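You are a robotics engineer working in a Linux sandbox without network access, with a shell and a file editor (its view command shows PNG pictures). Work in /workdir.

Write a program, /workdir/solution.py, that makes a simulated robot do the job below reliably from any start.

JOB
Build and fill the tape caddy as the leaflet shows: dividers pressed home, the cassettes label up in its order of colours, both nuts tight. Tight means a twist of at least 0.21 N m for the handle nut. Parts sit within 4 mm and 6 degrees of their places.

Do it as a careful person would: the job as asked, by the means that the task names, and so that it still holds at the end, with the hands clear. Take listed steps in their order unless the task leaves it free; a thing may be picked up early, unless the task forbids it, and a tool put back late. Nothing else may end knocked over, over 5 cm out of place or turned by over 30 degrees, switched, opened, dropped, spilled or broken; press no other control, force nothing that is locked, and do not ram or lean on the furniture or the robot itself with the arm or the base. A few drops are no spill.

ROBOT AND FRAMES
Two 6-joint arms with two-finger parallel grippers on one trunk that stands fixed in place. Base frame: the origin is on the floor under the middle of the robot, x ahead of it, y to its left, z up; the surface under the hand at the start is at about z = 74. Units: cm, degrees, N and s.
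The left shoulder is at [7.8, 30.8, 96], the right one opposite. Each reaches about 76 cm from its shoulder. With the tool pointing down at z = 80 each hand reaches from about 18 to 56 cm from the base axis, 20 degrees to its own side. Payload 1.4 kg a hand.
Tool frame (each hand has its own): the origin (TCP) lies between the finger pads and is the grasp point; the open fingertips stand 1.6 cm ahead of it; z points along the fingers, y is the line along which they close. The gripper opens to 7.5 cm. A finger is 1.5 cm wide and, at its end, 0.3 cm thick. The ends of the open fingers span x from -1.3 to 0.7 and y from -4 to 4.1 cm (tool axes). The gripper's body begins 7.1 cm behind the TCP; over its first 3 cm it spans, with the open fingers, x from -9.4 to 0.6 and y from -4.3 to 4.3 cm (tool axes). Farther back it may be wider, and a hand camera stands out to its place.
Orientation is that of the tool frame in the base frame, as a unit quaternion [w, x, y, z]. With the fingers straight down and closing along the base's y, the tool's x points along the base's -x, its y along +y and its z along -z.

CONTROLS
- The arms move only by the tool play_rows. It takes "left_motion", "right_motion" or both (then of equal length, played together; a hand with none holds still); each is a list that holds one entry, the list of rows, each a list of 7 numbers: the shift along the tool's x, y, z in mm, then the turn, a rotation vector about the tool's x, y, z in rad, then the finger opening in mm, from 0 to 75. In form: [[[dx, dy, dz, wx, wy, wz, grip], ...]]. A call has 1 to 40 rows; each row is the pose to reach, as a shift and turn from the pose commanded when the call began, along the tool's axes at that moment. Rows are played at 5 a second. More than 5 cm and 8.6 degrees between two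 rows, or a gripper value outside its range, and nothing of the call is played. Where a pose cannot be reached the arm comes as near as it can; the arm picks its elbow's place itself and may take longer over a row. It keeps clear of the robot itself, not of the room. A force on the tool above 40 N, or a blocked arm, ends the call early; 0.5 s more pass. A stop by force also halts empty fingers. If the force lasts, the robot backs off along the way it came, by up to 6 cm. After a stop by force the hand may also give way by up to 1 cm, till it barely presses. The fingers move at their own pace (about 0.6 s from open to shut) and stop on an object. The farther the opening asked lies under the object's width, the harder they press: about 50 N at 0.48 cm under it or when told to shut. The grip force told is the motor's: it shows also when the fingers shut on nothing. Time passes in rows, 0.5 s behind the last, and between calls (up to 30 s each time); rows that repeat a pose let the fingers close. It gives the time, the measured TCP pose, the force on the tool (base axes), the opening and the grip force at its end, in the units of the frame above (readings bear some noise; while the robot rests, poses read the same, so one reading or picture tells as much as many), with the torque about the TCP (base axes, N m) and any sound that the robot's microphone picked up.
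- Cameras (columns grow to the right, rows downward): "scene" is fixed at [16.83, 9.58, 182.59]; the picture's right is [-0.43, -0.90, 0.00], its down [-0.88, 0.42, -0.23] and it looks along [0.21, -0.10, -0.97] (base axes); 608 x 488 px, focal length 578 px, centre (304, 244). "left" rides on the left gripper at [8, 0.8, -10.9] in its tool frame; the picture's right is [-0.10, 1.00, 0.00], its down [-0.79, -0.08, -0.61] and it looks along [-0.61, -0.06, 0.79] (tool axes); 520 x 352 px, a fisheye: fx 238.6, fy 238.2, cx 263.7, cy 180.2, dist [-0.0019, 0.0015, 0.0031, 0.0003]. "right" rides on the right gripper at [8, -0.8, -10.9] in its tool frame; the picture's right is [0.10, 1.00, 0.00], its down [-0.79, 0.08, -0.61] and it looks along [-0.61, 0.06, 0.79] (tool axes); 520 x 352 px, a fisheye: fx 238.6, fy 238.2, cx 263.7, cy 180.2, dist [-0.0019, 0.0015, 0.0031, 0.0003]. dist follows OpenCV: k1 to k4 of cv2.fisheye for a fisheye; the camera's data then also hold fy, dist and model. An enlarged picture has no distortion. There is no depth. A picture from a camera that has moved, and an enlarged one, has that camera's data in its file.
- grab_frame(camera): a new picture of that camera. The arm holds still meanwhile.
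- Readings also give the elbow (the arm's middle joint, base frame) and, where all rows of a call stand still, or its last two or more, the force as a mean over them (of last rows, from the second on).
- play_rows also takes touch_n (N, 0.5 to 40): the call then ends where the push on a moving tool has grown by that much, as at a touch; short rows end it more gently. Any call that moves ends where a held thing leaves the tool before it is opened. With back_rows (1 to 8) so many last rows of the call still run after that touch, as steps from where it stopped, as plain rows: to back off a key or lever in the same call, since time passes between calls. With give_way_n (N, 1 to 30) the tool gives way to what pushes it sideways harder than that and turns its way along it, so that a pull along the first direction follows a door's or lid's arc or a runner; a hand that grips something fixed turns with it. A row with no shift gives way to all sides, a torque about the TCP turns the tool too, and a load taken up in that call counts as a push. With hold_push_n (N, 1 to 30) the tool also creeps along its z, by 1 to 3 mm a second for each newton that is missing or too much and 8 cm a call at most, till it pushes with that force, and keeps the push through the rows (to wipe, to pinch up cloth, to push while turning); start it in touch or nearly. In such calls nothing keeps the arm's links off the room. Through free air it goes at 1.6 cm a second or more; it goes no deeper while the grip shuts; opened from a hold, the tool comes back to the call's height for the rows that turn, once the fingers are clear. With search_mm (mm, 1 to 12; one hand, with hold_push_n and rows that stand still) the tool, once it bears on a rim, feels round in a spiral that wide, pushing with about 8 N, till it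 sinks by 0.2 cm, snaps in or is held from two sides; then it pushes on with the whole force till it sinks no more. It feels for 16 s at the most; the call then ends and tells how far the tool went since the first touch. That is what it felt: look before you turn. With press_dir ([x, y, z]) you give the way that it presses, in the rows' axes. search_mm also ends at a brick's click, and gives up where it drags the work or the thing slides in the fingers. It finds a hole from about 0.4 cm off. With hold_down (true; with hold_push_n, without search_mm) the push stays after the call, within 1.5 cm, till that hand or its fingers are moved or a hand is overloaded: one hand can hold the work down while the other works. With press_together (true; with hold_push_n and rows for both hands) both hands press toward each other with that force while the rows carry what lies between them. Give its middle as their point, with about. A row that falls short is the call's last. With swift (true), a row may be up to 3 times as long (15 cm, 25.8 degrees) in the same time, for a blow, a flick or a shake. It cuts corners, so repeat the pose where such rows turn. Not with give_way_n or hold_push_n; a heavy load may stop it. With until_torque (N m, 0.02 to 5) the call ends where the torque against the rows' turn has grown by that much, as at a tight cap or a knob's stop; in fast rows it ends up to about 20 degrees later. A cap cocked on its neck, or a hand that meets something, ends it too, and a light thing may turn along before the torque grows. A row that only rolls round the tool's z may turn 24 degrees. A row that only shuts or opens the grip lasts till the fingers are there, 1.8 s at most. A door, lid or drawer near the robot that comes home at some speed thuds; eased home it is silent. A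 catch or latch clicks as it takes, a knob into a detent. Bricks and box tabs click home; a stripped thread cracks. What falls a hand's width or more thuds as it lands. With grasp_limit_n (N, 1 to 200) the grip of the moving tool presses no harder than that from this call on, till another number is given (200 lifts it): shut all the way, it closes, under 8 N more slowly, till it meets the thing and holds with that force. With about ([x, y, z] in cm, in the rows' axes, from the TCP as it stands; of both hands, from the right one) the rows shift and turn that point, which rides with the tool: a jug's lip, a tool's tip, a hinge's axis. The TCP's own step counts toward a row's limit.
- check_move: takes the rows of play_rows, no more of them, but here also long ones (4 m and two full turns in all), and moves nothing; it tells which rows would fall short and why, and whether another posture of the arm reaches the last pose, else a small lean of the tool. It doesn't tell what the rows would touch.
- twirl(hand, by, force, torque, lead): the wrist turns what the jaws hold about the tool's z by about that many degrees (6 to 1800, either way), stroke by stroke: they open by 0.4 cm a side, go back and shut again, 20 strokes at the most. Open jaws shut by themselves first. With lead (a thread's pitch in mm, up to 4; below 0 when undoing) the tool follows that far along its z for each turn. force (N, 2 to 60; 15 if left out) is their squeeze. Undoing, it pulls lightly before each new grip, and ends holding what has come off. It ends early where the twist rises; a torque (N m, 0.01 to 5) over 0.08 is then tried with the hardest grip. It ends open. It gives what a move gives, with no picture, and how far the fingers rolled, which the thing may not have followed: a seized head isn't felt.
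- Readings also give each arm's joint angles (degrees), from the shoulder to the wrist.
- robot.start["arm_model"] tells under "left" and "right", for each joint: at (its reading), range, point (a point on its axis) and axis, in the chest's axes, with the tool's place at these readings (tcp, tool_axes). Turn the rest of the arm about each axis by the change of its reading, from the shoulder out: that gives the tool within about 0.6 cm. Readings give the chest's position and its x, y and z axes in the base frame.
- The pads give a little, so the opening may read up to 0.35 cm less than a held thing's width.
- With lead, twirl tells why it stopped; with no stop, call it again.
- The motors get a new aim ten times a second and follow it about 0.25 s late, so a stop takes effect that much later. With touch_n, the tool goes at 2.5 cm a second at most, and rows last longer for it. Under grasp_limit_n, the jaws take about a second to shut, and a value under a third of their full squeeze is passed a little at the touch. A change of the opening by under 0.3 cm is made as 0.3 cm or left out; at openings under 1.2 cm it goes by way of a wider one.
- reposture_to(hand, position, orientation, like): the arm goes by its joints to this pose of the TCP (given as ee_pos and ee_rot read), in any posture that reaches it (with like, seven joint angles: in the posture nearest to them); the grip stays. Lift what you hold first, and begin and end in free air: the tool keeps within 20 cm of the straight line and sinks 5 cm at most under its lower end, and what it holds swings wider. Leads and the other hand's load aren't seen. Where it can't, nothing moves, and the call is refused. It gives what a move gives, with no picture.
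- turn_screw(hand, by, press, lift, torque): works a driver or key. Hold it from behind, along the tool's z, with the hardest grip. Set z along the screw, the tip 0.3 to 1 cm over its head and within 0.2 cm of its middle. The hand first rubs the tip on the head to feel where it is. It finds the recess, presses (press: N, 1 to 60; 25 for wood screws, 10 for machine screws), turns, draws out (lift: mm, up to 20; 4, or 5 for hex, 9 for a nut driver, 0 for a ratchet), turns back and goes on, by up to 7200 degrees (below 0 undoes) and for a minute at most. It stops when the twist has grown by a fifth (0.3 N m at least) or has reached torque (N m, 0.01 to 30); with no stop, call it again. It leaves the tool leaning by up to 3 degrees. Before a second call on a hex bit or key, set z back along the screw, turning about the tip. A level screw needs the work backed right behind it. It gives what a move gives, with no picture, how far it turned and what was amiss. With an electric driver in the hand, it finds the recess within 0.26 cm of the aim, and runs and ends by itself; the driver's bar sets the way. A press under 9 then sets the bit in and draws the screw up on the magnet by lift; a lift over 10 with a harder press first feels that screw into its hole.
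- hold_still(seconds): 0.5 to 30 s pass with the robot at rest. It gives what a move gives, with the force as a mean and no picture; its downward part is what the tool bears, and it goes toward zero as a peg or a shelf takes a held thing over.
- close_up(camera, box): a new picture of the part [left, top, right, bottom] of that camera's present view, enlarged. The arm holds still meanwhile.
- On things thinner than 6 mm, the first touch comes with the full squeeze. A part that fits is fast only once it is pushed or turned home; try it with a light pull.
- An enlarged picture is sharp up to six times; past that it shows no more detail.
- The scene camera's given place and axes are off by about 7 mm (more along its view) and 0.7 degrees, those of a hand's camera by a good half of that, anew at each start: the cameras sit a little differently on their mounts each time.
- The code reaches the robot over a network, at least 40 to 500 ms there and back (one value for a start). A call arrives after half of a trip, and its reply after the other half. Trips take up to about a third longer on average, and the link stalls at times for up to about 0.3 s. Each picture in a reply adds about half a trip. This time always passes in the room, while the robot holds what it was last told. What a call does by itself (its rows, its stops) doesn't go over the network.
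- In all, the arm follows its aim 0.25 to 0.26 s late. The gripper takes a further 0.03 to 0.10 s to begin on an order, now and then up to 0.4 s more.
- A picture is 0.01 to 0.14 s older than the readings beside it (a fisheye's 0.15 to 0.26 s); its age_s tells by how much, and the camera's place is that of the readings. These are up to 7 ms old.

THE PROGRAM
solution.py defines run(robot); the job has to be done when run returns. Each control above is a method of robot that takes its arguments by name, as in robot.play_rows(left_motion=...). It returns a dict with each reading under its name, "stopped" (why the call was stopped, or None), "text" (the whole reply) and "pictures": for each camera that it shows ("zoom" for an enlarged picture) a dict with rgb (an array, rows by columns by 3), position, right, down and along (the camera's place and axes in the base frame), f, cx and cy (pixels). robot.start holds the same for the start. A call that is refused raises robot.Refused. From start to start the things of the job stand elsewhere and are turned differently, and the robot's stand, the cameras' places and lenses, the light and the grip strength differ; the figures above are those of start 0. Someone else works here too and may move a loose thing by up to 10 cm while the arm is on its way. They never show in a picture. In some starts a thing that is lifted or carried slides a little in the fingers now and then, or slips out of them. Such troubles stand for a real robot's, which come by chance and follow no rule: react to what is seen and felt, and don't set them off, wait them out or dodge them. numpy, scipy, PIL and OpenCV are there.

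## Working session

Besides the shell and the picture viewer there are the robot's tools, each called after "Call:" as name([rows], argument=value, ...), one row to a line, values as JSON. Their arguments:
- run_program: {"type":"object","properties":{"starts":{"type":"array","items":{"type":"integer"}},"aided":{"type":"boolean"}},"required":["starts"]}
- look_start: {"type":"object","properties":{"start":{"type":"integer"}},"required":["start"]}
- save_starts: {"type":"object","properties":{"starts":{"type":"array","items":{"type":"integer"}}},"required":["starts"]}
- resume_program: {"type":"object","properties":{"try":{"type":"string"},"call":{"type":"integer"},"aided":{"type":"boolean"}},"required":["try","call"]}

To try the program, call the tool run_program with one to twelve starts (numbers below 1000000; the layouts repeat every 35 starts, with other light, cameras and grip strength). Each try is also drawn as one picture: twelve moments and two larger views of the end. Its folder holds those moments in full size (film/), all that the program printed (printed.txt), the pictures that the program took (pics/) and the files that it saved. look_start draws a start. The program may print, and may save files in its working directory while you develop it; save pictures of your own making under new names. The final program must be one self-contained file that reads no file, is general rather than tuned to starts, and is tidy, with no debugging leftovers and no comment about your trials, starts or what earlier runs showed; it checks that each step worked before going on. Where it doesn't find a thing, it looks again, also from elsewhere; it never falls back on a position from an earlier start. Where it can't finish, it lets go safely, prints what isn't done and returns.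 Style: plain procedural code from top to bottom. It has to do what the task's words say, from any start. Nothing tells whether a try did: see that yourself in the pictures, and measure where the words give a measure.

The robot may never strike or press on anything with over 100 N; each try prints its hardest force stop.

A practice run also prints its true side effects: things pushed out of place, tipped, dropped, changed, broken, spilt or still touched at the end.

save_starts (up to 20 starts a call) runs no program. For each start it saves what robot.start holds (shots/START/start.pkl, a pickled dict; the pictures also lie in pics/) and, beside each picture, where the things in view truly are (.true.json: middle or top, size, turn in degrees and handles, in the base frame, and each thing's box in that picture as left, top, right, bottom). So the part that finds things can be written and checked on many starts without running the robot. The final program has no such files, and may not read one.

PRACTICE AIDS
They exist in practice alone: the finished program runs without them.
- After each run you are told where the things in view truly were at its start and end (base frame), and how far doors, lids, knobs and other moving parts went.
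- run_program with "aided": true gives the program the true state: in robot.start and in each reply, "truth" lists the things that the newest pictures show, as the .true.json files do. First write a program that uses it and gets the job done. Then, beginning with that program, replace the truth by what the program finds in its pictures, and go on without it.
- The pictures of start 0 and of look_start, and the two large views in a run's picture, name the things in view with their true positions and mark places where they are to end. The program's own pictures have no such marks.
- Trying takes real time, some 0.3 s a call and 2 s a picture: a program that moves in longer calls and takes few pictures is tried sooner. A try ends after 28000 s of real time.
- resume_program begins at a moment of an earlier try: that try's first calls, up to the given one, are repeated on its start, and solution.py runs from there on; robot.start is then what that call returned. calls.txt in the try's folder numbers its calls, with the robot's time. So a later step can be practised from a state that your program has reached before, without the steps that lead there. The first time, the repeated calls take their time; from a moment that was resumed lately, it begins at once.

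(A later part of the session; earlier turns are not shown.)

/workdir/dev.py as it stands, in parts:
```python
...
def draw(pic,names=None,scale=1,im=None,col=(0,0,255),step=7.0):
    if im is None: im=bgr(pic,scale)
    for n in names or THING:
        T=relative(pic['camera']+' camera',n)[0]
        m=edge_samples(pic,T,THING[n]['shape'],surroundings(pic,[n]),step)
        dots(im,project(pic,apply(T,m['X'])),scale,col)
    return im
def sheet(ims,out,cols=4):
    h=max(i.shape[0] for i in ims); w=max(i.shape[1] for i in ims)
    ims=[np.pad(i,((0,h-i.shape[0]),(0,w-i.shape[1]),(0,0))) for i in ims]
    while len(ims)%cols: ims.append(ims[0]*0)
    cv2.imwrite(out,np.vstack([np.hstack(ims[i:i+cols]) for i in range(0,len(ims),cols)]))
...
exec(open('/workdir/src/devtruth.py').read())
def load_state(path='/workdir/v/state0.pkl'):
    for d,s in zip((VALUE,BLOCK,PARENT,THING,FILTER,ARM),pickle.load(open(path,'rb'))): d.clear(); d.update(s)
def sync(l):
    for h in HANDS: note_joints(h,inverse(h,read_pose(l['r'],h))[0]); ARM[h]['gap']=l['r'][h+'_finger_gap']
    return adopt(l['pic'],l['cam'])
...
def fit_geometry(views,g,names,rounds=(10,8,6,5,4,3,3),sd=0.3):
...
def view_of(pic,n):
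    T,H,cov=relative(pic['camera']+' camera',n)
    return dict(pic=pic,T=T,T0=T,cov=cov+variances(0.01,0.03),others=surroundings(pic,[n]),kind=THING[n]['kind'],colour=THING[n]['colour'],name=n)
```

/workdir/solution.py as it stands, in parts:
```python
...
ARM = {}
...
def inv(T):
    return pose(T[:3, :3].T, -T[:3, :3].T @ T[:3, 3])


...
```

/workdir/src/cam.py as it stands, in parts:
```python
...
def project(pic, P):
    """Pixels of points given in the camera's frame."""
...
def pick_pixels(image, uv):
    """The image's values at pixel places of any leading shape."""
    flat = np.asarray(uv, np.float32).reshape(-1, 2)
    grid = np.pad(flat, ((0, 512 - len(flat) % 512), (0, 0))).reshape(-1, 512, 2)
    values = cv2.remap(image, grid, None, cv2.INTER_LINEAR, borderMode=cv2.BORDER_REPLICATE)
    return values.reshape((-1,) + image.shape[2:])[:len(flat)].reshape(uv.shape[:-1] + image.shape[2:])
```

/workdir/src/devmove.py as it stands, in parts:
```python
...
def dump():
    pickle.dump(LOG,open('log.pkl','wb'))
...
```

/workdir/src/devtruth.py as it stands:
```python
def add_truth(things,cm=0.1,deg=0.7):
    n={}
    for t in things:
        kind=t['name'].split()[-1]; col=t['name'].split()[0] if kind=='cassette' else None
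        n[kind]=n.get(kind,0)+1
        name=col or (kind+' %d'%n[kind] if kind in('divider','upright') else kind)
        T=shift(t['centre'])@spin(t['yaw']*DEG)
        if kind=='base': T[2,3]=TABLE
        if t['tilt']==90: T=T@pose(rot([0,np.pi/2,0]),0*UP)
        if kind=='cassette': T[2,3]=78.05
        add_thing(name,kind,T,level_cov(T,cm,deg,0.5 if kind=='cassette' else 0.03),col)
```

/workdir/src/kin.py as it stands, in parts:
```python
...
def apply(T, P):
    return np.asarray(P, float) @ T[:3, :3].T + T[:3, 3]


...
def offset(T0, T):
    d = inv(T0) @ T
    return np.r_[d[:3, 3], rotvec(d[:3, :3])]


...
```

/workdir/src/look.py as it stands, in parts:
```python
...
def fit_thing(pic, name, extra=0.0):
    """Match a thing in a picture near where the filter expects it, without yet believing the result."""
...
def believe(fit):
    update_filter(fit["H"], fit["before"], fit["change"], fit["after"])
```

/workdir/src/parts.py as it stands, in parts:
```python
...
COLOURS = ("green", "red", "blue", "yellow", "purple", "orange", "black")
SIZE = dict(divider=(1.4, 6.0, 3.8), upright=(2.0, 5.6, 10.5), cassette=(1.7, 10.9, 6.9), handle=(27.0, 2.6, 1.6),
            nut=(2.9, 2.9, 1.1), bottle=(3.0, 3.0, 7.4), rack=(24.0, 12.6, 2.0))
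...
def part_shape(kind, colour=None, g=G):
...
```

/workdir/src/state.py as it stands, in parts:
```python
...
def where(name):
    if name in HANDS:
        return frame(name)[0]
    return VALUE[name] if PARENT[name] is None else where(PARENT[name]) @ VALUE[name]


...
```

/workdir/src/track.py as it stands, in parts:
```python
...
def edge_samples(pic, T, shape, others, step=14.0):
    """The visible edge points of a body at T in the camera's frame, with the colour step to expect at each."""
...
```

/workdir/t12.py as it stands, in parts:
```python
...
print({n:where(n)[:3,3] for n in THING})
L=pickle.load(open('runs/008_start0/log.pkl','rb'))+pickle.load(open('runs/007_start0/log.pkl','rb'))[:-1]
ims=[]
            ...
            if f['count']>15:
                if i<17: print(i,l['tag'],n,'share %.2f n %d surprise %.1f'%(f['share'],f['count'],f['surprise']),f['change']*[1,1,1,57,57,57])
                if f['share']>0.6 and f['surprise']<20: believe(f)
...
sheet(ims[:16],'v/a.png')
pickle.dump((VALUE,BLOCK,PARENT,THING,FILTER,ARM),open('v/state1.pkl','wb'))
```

View /workdir/v/a.png

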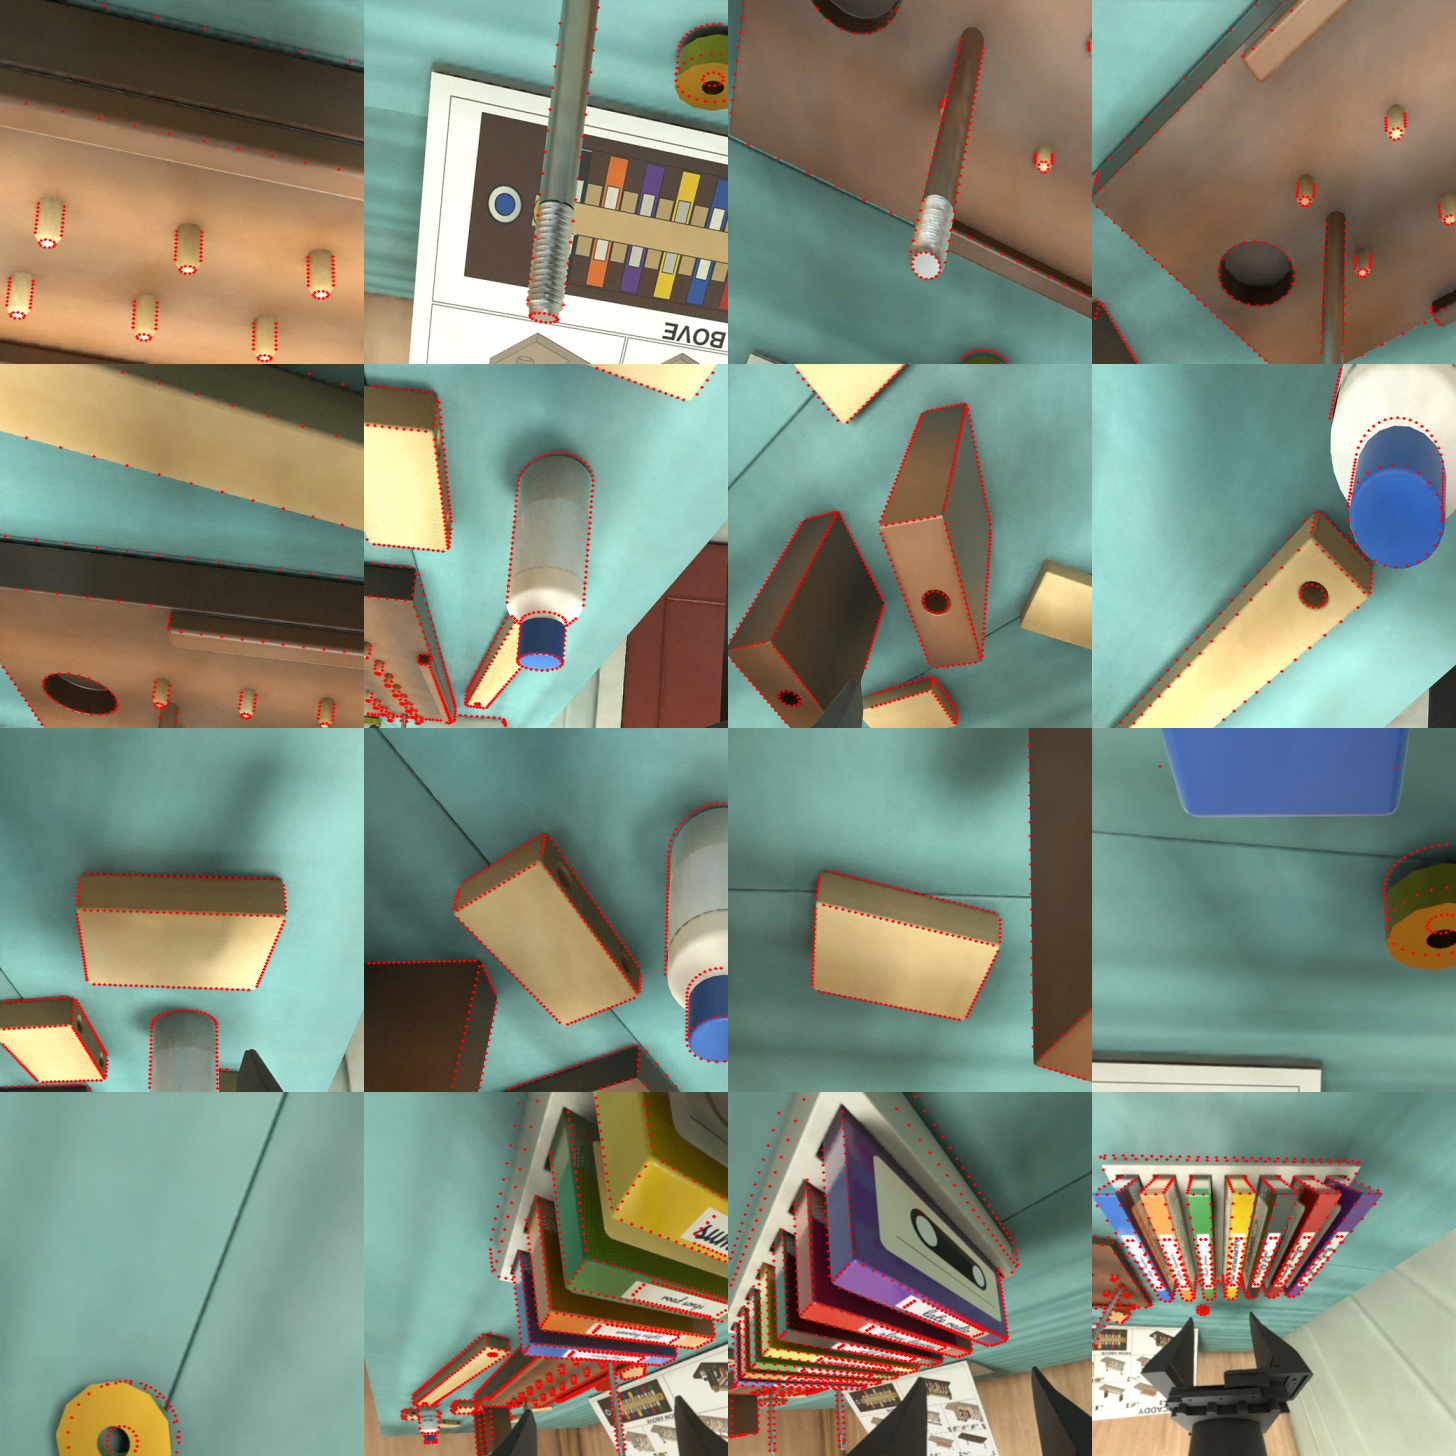

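```bash
cd /workdir && cat > t13.py <<'E'
exec(open('dev.py').read())
load_state('v/state1.pkl')
L=pickle.load(open('runs/008_start0/log.pkl','rb'))+pickle.load(open('runs/007_start0/log.pkl','rb'))[:-1]
G.update(ll=6.0,rh=2.6,rl=23.6,rw=12.6,ch=1.3,bh=5.4,bs=0.7)
for n in THING: THING[n]['shape']=part_shape(THING[n]['kind'],THING[n]['colour'])
for rep in range(2):
  V={}
  for i,l in enumerate(L):
    pic=sync(l)
    if i>=17 and l['tag']!='zoom' and rep==0: continue
    for n in THING:
        f=fit_thing(pic,n)
        if f['count']>12 and f['share']>0.5 and f['surprise']<25:
            believe(f)
    if rep==1:
      for n in THING:
        v=view_of(pic,n)
        if n!='base' and pic['f']/np.linalg.norm(v['T'][:3,3])>(8 if n=='rack' else 14) and len(edge_samples(pic,v['T'],THING[n]['shape'],v['others'])['X'])>12: V.setdefault(THING[n]['kind'],[]).append(v)
for kind,names in (('nut','nr nh nhole'),('bottle','br bh bs bn cr ch'),('rack','rl rw rh'),('cassette','lw ll cb'),('upright','hr ub'),('handle','hr hb'),('divider','db')):
    print(kind,len(V[kind])); fit_geometry(V[kind],G,names.split())
for n in THING: THING[n]['shape']=part_shape(THING[n]['kind'],THING[n]['colour']); print(n,(inv(where('rack'))@where(n))[:3,3] if n in COLOURS else where(n)[:3,3],np.degrees(offset(where('rack'),where(n))[3:]) if n in COLOURS else '')
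ims=[draw(sync(L[i]),scale=1.0,step=12) for i in (1,5,11,13,14,15)]
sheet(ims,'v/a.png',3)
pickle.dump((VALUE,BLOCK,PARENT,THING,FILTER,ARM),open('v/state2.pkl','wb'))
E
python t13.py
```

```text
nut 5
mad 0.84 nr=1.468(0.009) nh=1.088(0.019) nhole=0.413(0.013)
bottle 19
mad 0.39 br=1.513(0.005) bh=5.234(0.031) bs=0.706(0.230) bn=0.896(0.200) cr=0.884(0.003) ch=1.362(0.010)
rack 8
mad 0.17 rl=23.728(0.043) rw=12.532(0.022) rh=2.401(0.025)
cassette 59
mad 0.37 lw=1.134(0.004) ll=6.223(0.010) cb=0.107(0.005)
upright 26
mad 0.22 hr=0.467(0.006) ub=0.049(0.007)
handle 15
mad 0.19 hr=0.493(0.010) hb=0.083(0.013)
divider 20
mad 0.22 db=0.089(0.007)
base [45.008 -1.031 74.006] 
upright 1 [ 44.537 -25.165  79.23 ] 
upright 2 [ 44.517 -33.155  79.209] 
handle [32.854 -5.899 74.801] 
bottle [ 31.648 -24.259  77.69 ] 
green [ 3.383 -0.185  4.122] [-0.261  1.052  0.085]
red [-6.511 -0.204  4.13 ] [-0.099  0.546  0.121]
blue [10.    -0.171  4.111] [-0.187  0.968 -0.187]
yellow [ 0.078 -0.184  4.109] [-0.063  0.675 -0.147]
purple [-9.788 -0.212  4.131] [-0.155  0.379  0.149]
orange [ 6.682 -0.178  4.111] [-0.086  1.145  0.032]
black [-3.204 -0.194  4.126] [-0.255  0.329  0.071]
divider 1 [ 37.964 -24.459  74.688] 
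divider 2 [ 54.492 -38.071  74.689] 
divider 3 [ 31.187 -31.527  74.697] 
divider 4 [57.156  4.787 74.683] 
nut 1 [58.917 -4.255 74.555] 
nut 2 [53.995 28.025 74.553] 
rack [36.31  31.993 73.998] 
```

View /workdir/v/a.png

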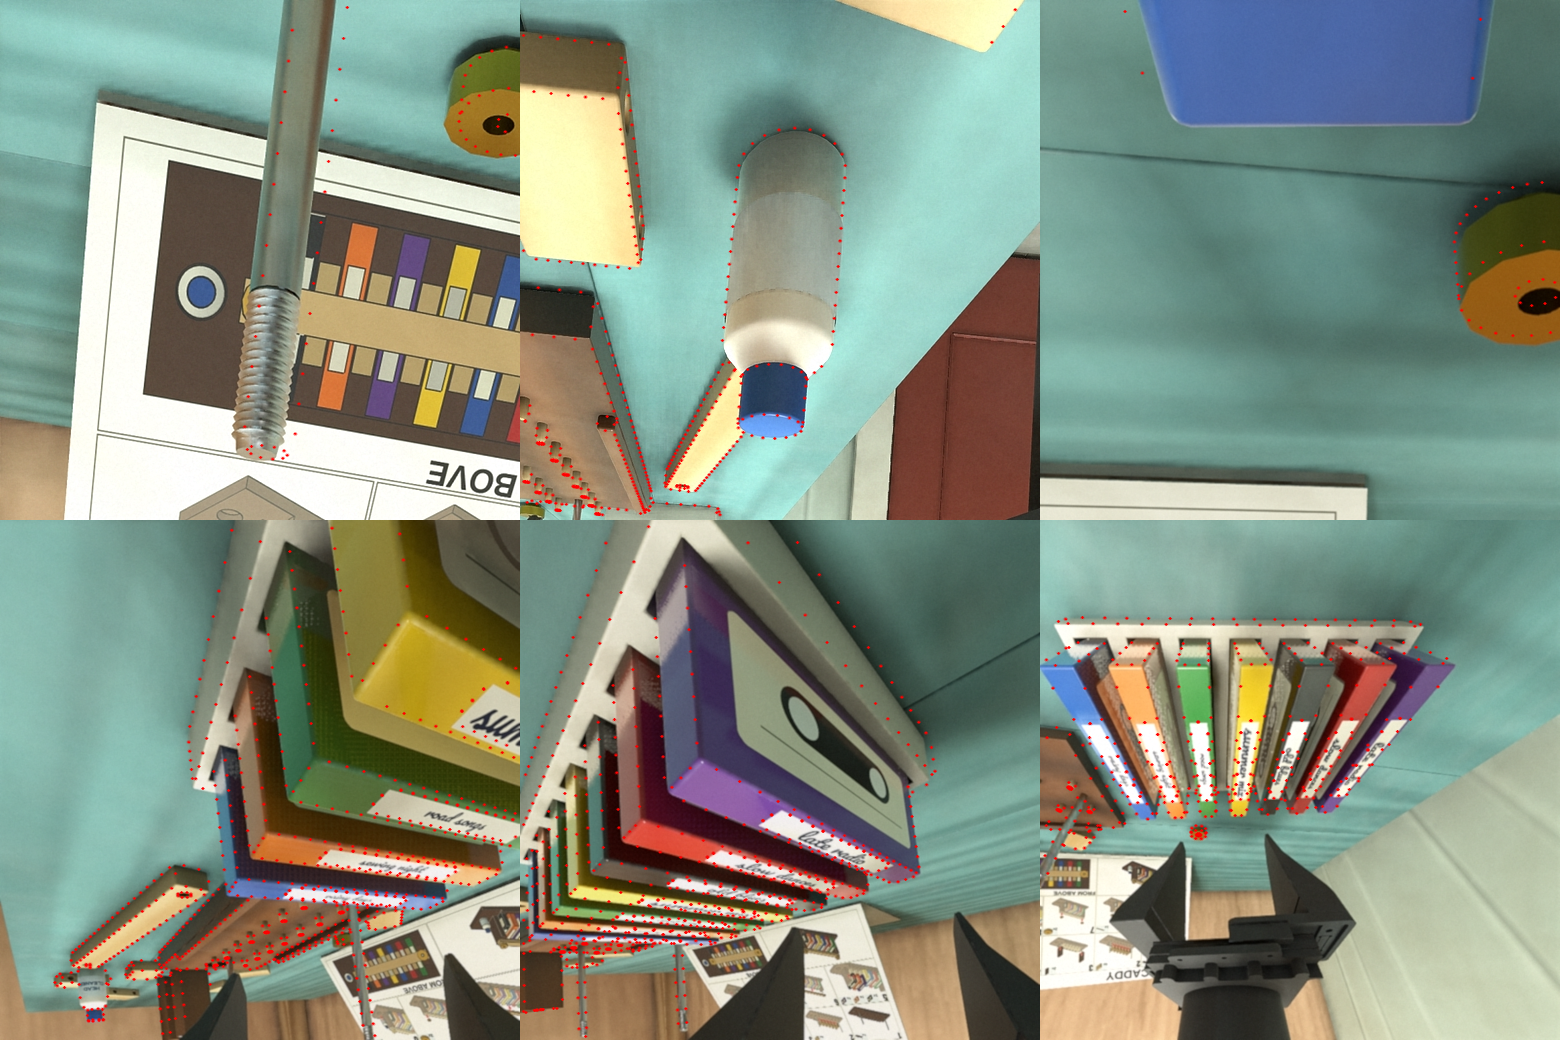

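```bash
cd /workdir && cat > t14.py <<'E'
exec(open('dev.py').read())
load_state('v/state0.pkl')
L=pickle.load(open('runs/007_start0/log.pkl','rb'))[:-1]
for h in HANDS:
    P=[l['pic'] for l in L if l['cam']==h and l['tag']=='full']
    mean=np.mean([p['rgb'].astype(np.float32) for p in P],0).mean(2)
    M=inv(VALUE[h+' camera'])
    def edge(X):
        v=pick_pixels(mean,project(P[0],apply(M,X))); g=np.abs(np.gradient(cv2.GaussianBlur(v[:,None],(0,0),4)[:,0])); w=np.maximum(g-0.5*g.max(),0)
        return (X*w[:,None]).sum(0)/w.sum()
    t=np.linspace(-1,1,120)
    for s in (-1,1):
        print(h,s,'outer',np.array([abs(edge(np.column_stack([t*0+.6,s*(y+.4*t),t*0+z]))[1]) for z,y in ((1.3,4.1),(0.6,4.2),(0,4.3),(-.8,4.4),(-1.6,4.7),(-2.6,5.1),(-3.6,5.55),(-4.6,6.0),(-5.6,6.2))]),
          'tip',edge(np.column_stack([t*0+.6,t*0+s*3.87,1.55+.5*t]))[2].round(3))
        print('       inner',np.array([edge(np.column_stack([x+1.2*t,t*0+s*3.75,t*0+z]))[0] for z,x in ((1.0,-1.1),(0,-1.8),(-1,-2.5),(-2,-3.1),(-3,-3.8),(-3.8,-4.3))]))
E
python t14.py
```

```text
left -1 outer [3.973 4.212 4.317 4.457 4.711 5.14  5.536 5.972 6.274] tip 1.471
       inner [-0.733 -1.671 -2.32  -2.971 -3.728 -4.238]
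left 1 outer [3.996 4.129 4.244 4.38  4.654 5.063 5.479 5.894 6.039] tip 1.554
       inner [-1.397 -2.081 -2.553 -3.251 -4.684 -4.5  ]
right -1 outer [3.985 4.217 4.314 4.459 4.721 5.127 5.541 5.955 6.111] tip 1.528
       inner [-0.669 -1.655 -2.367 -2.839 -3.484 -4.132]
right 1 outer [4.06  4.175 4.276 4.427 4.683 5.108 5.519 5.937 6.251] tip 1.534
       inner [-0.976 -1.98  -2.519 -3.205 -3.941 -4.447]
```

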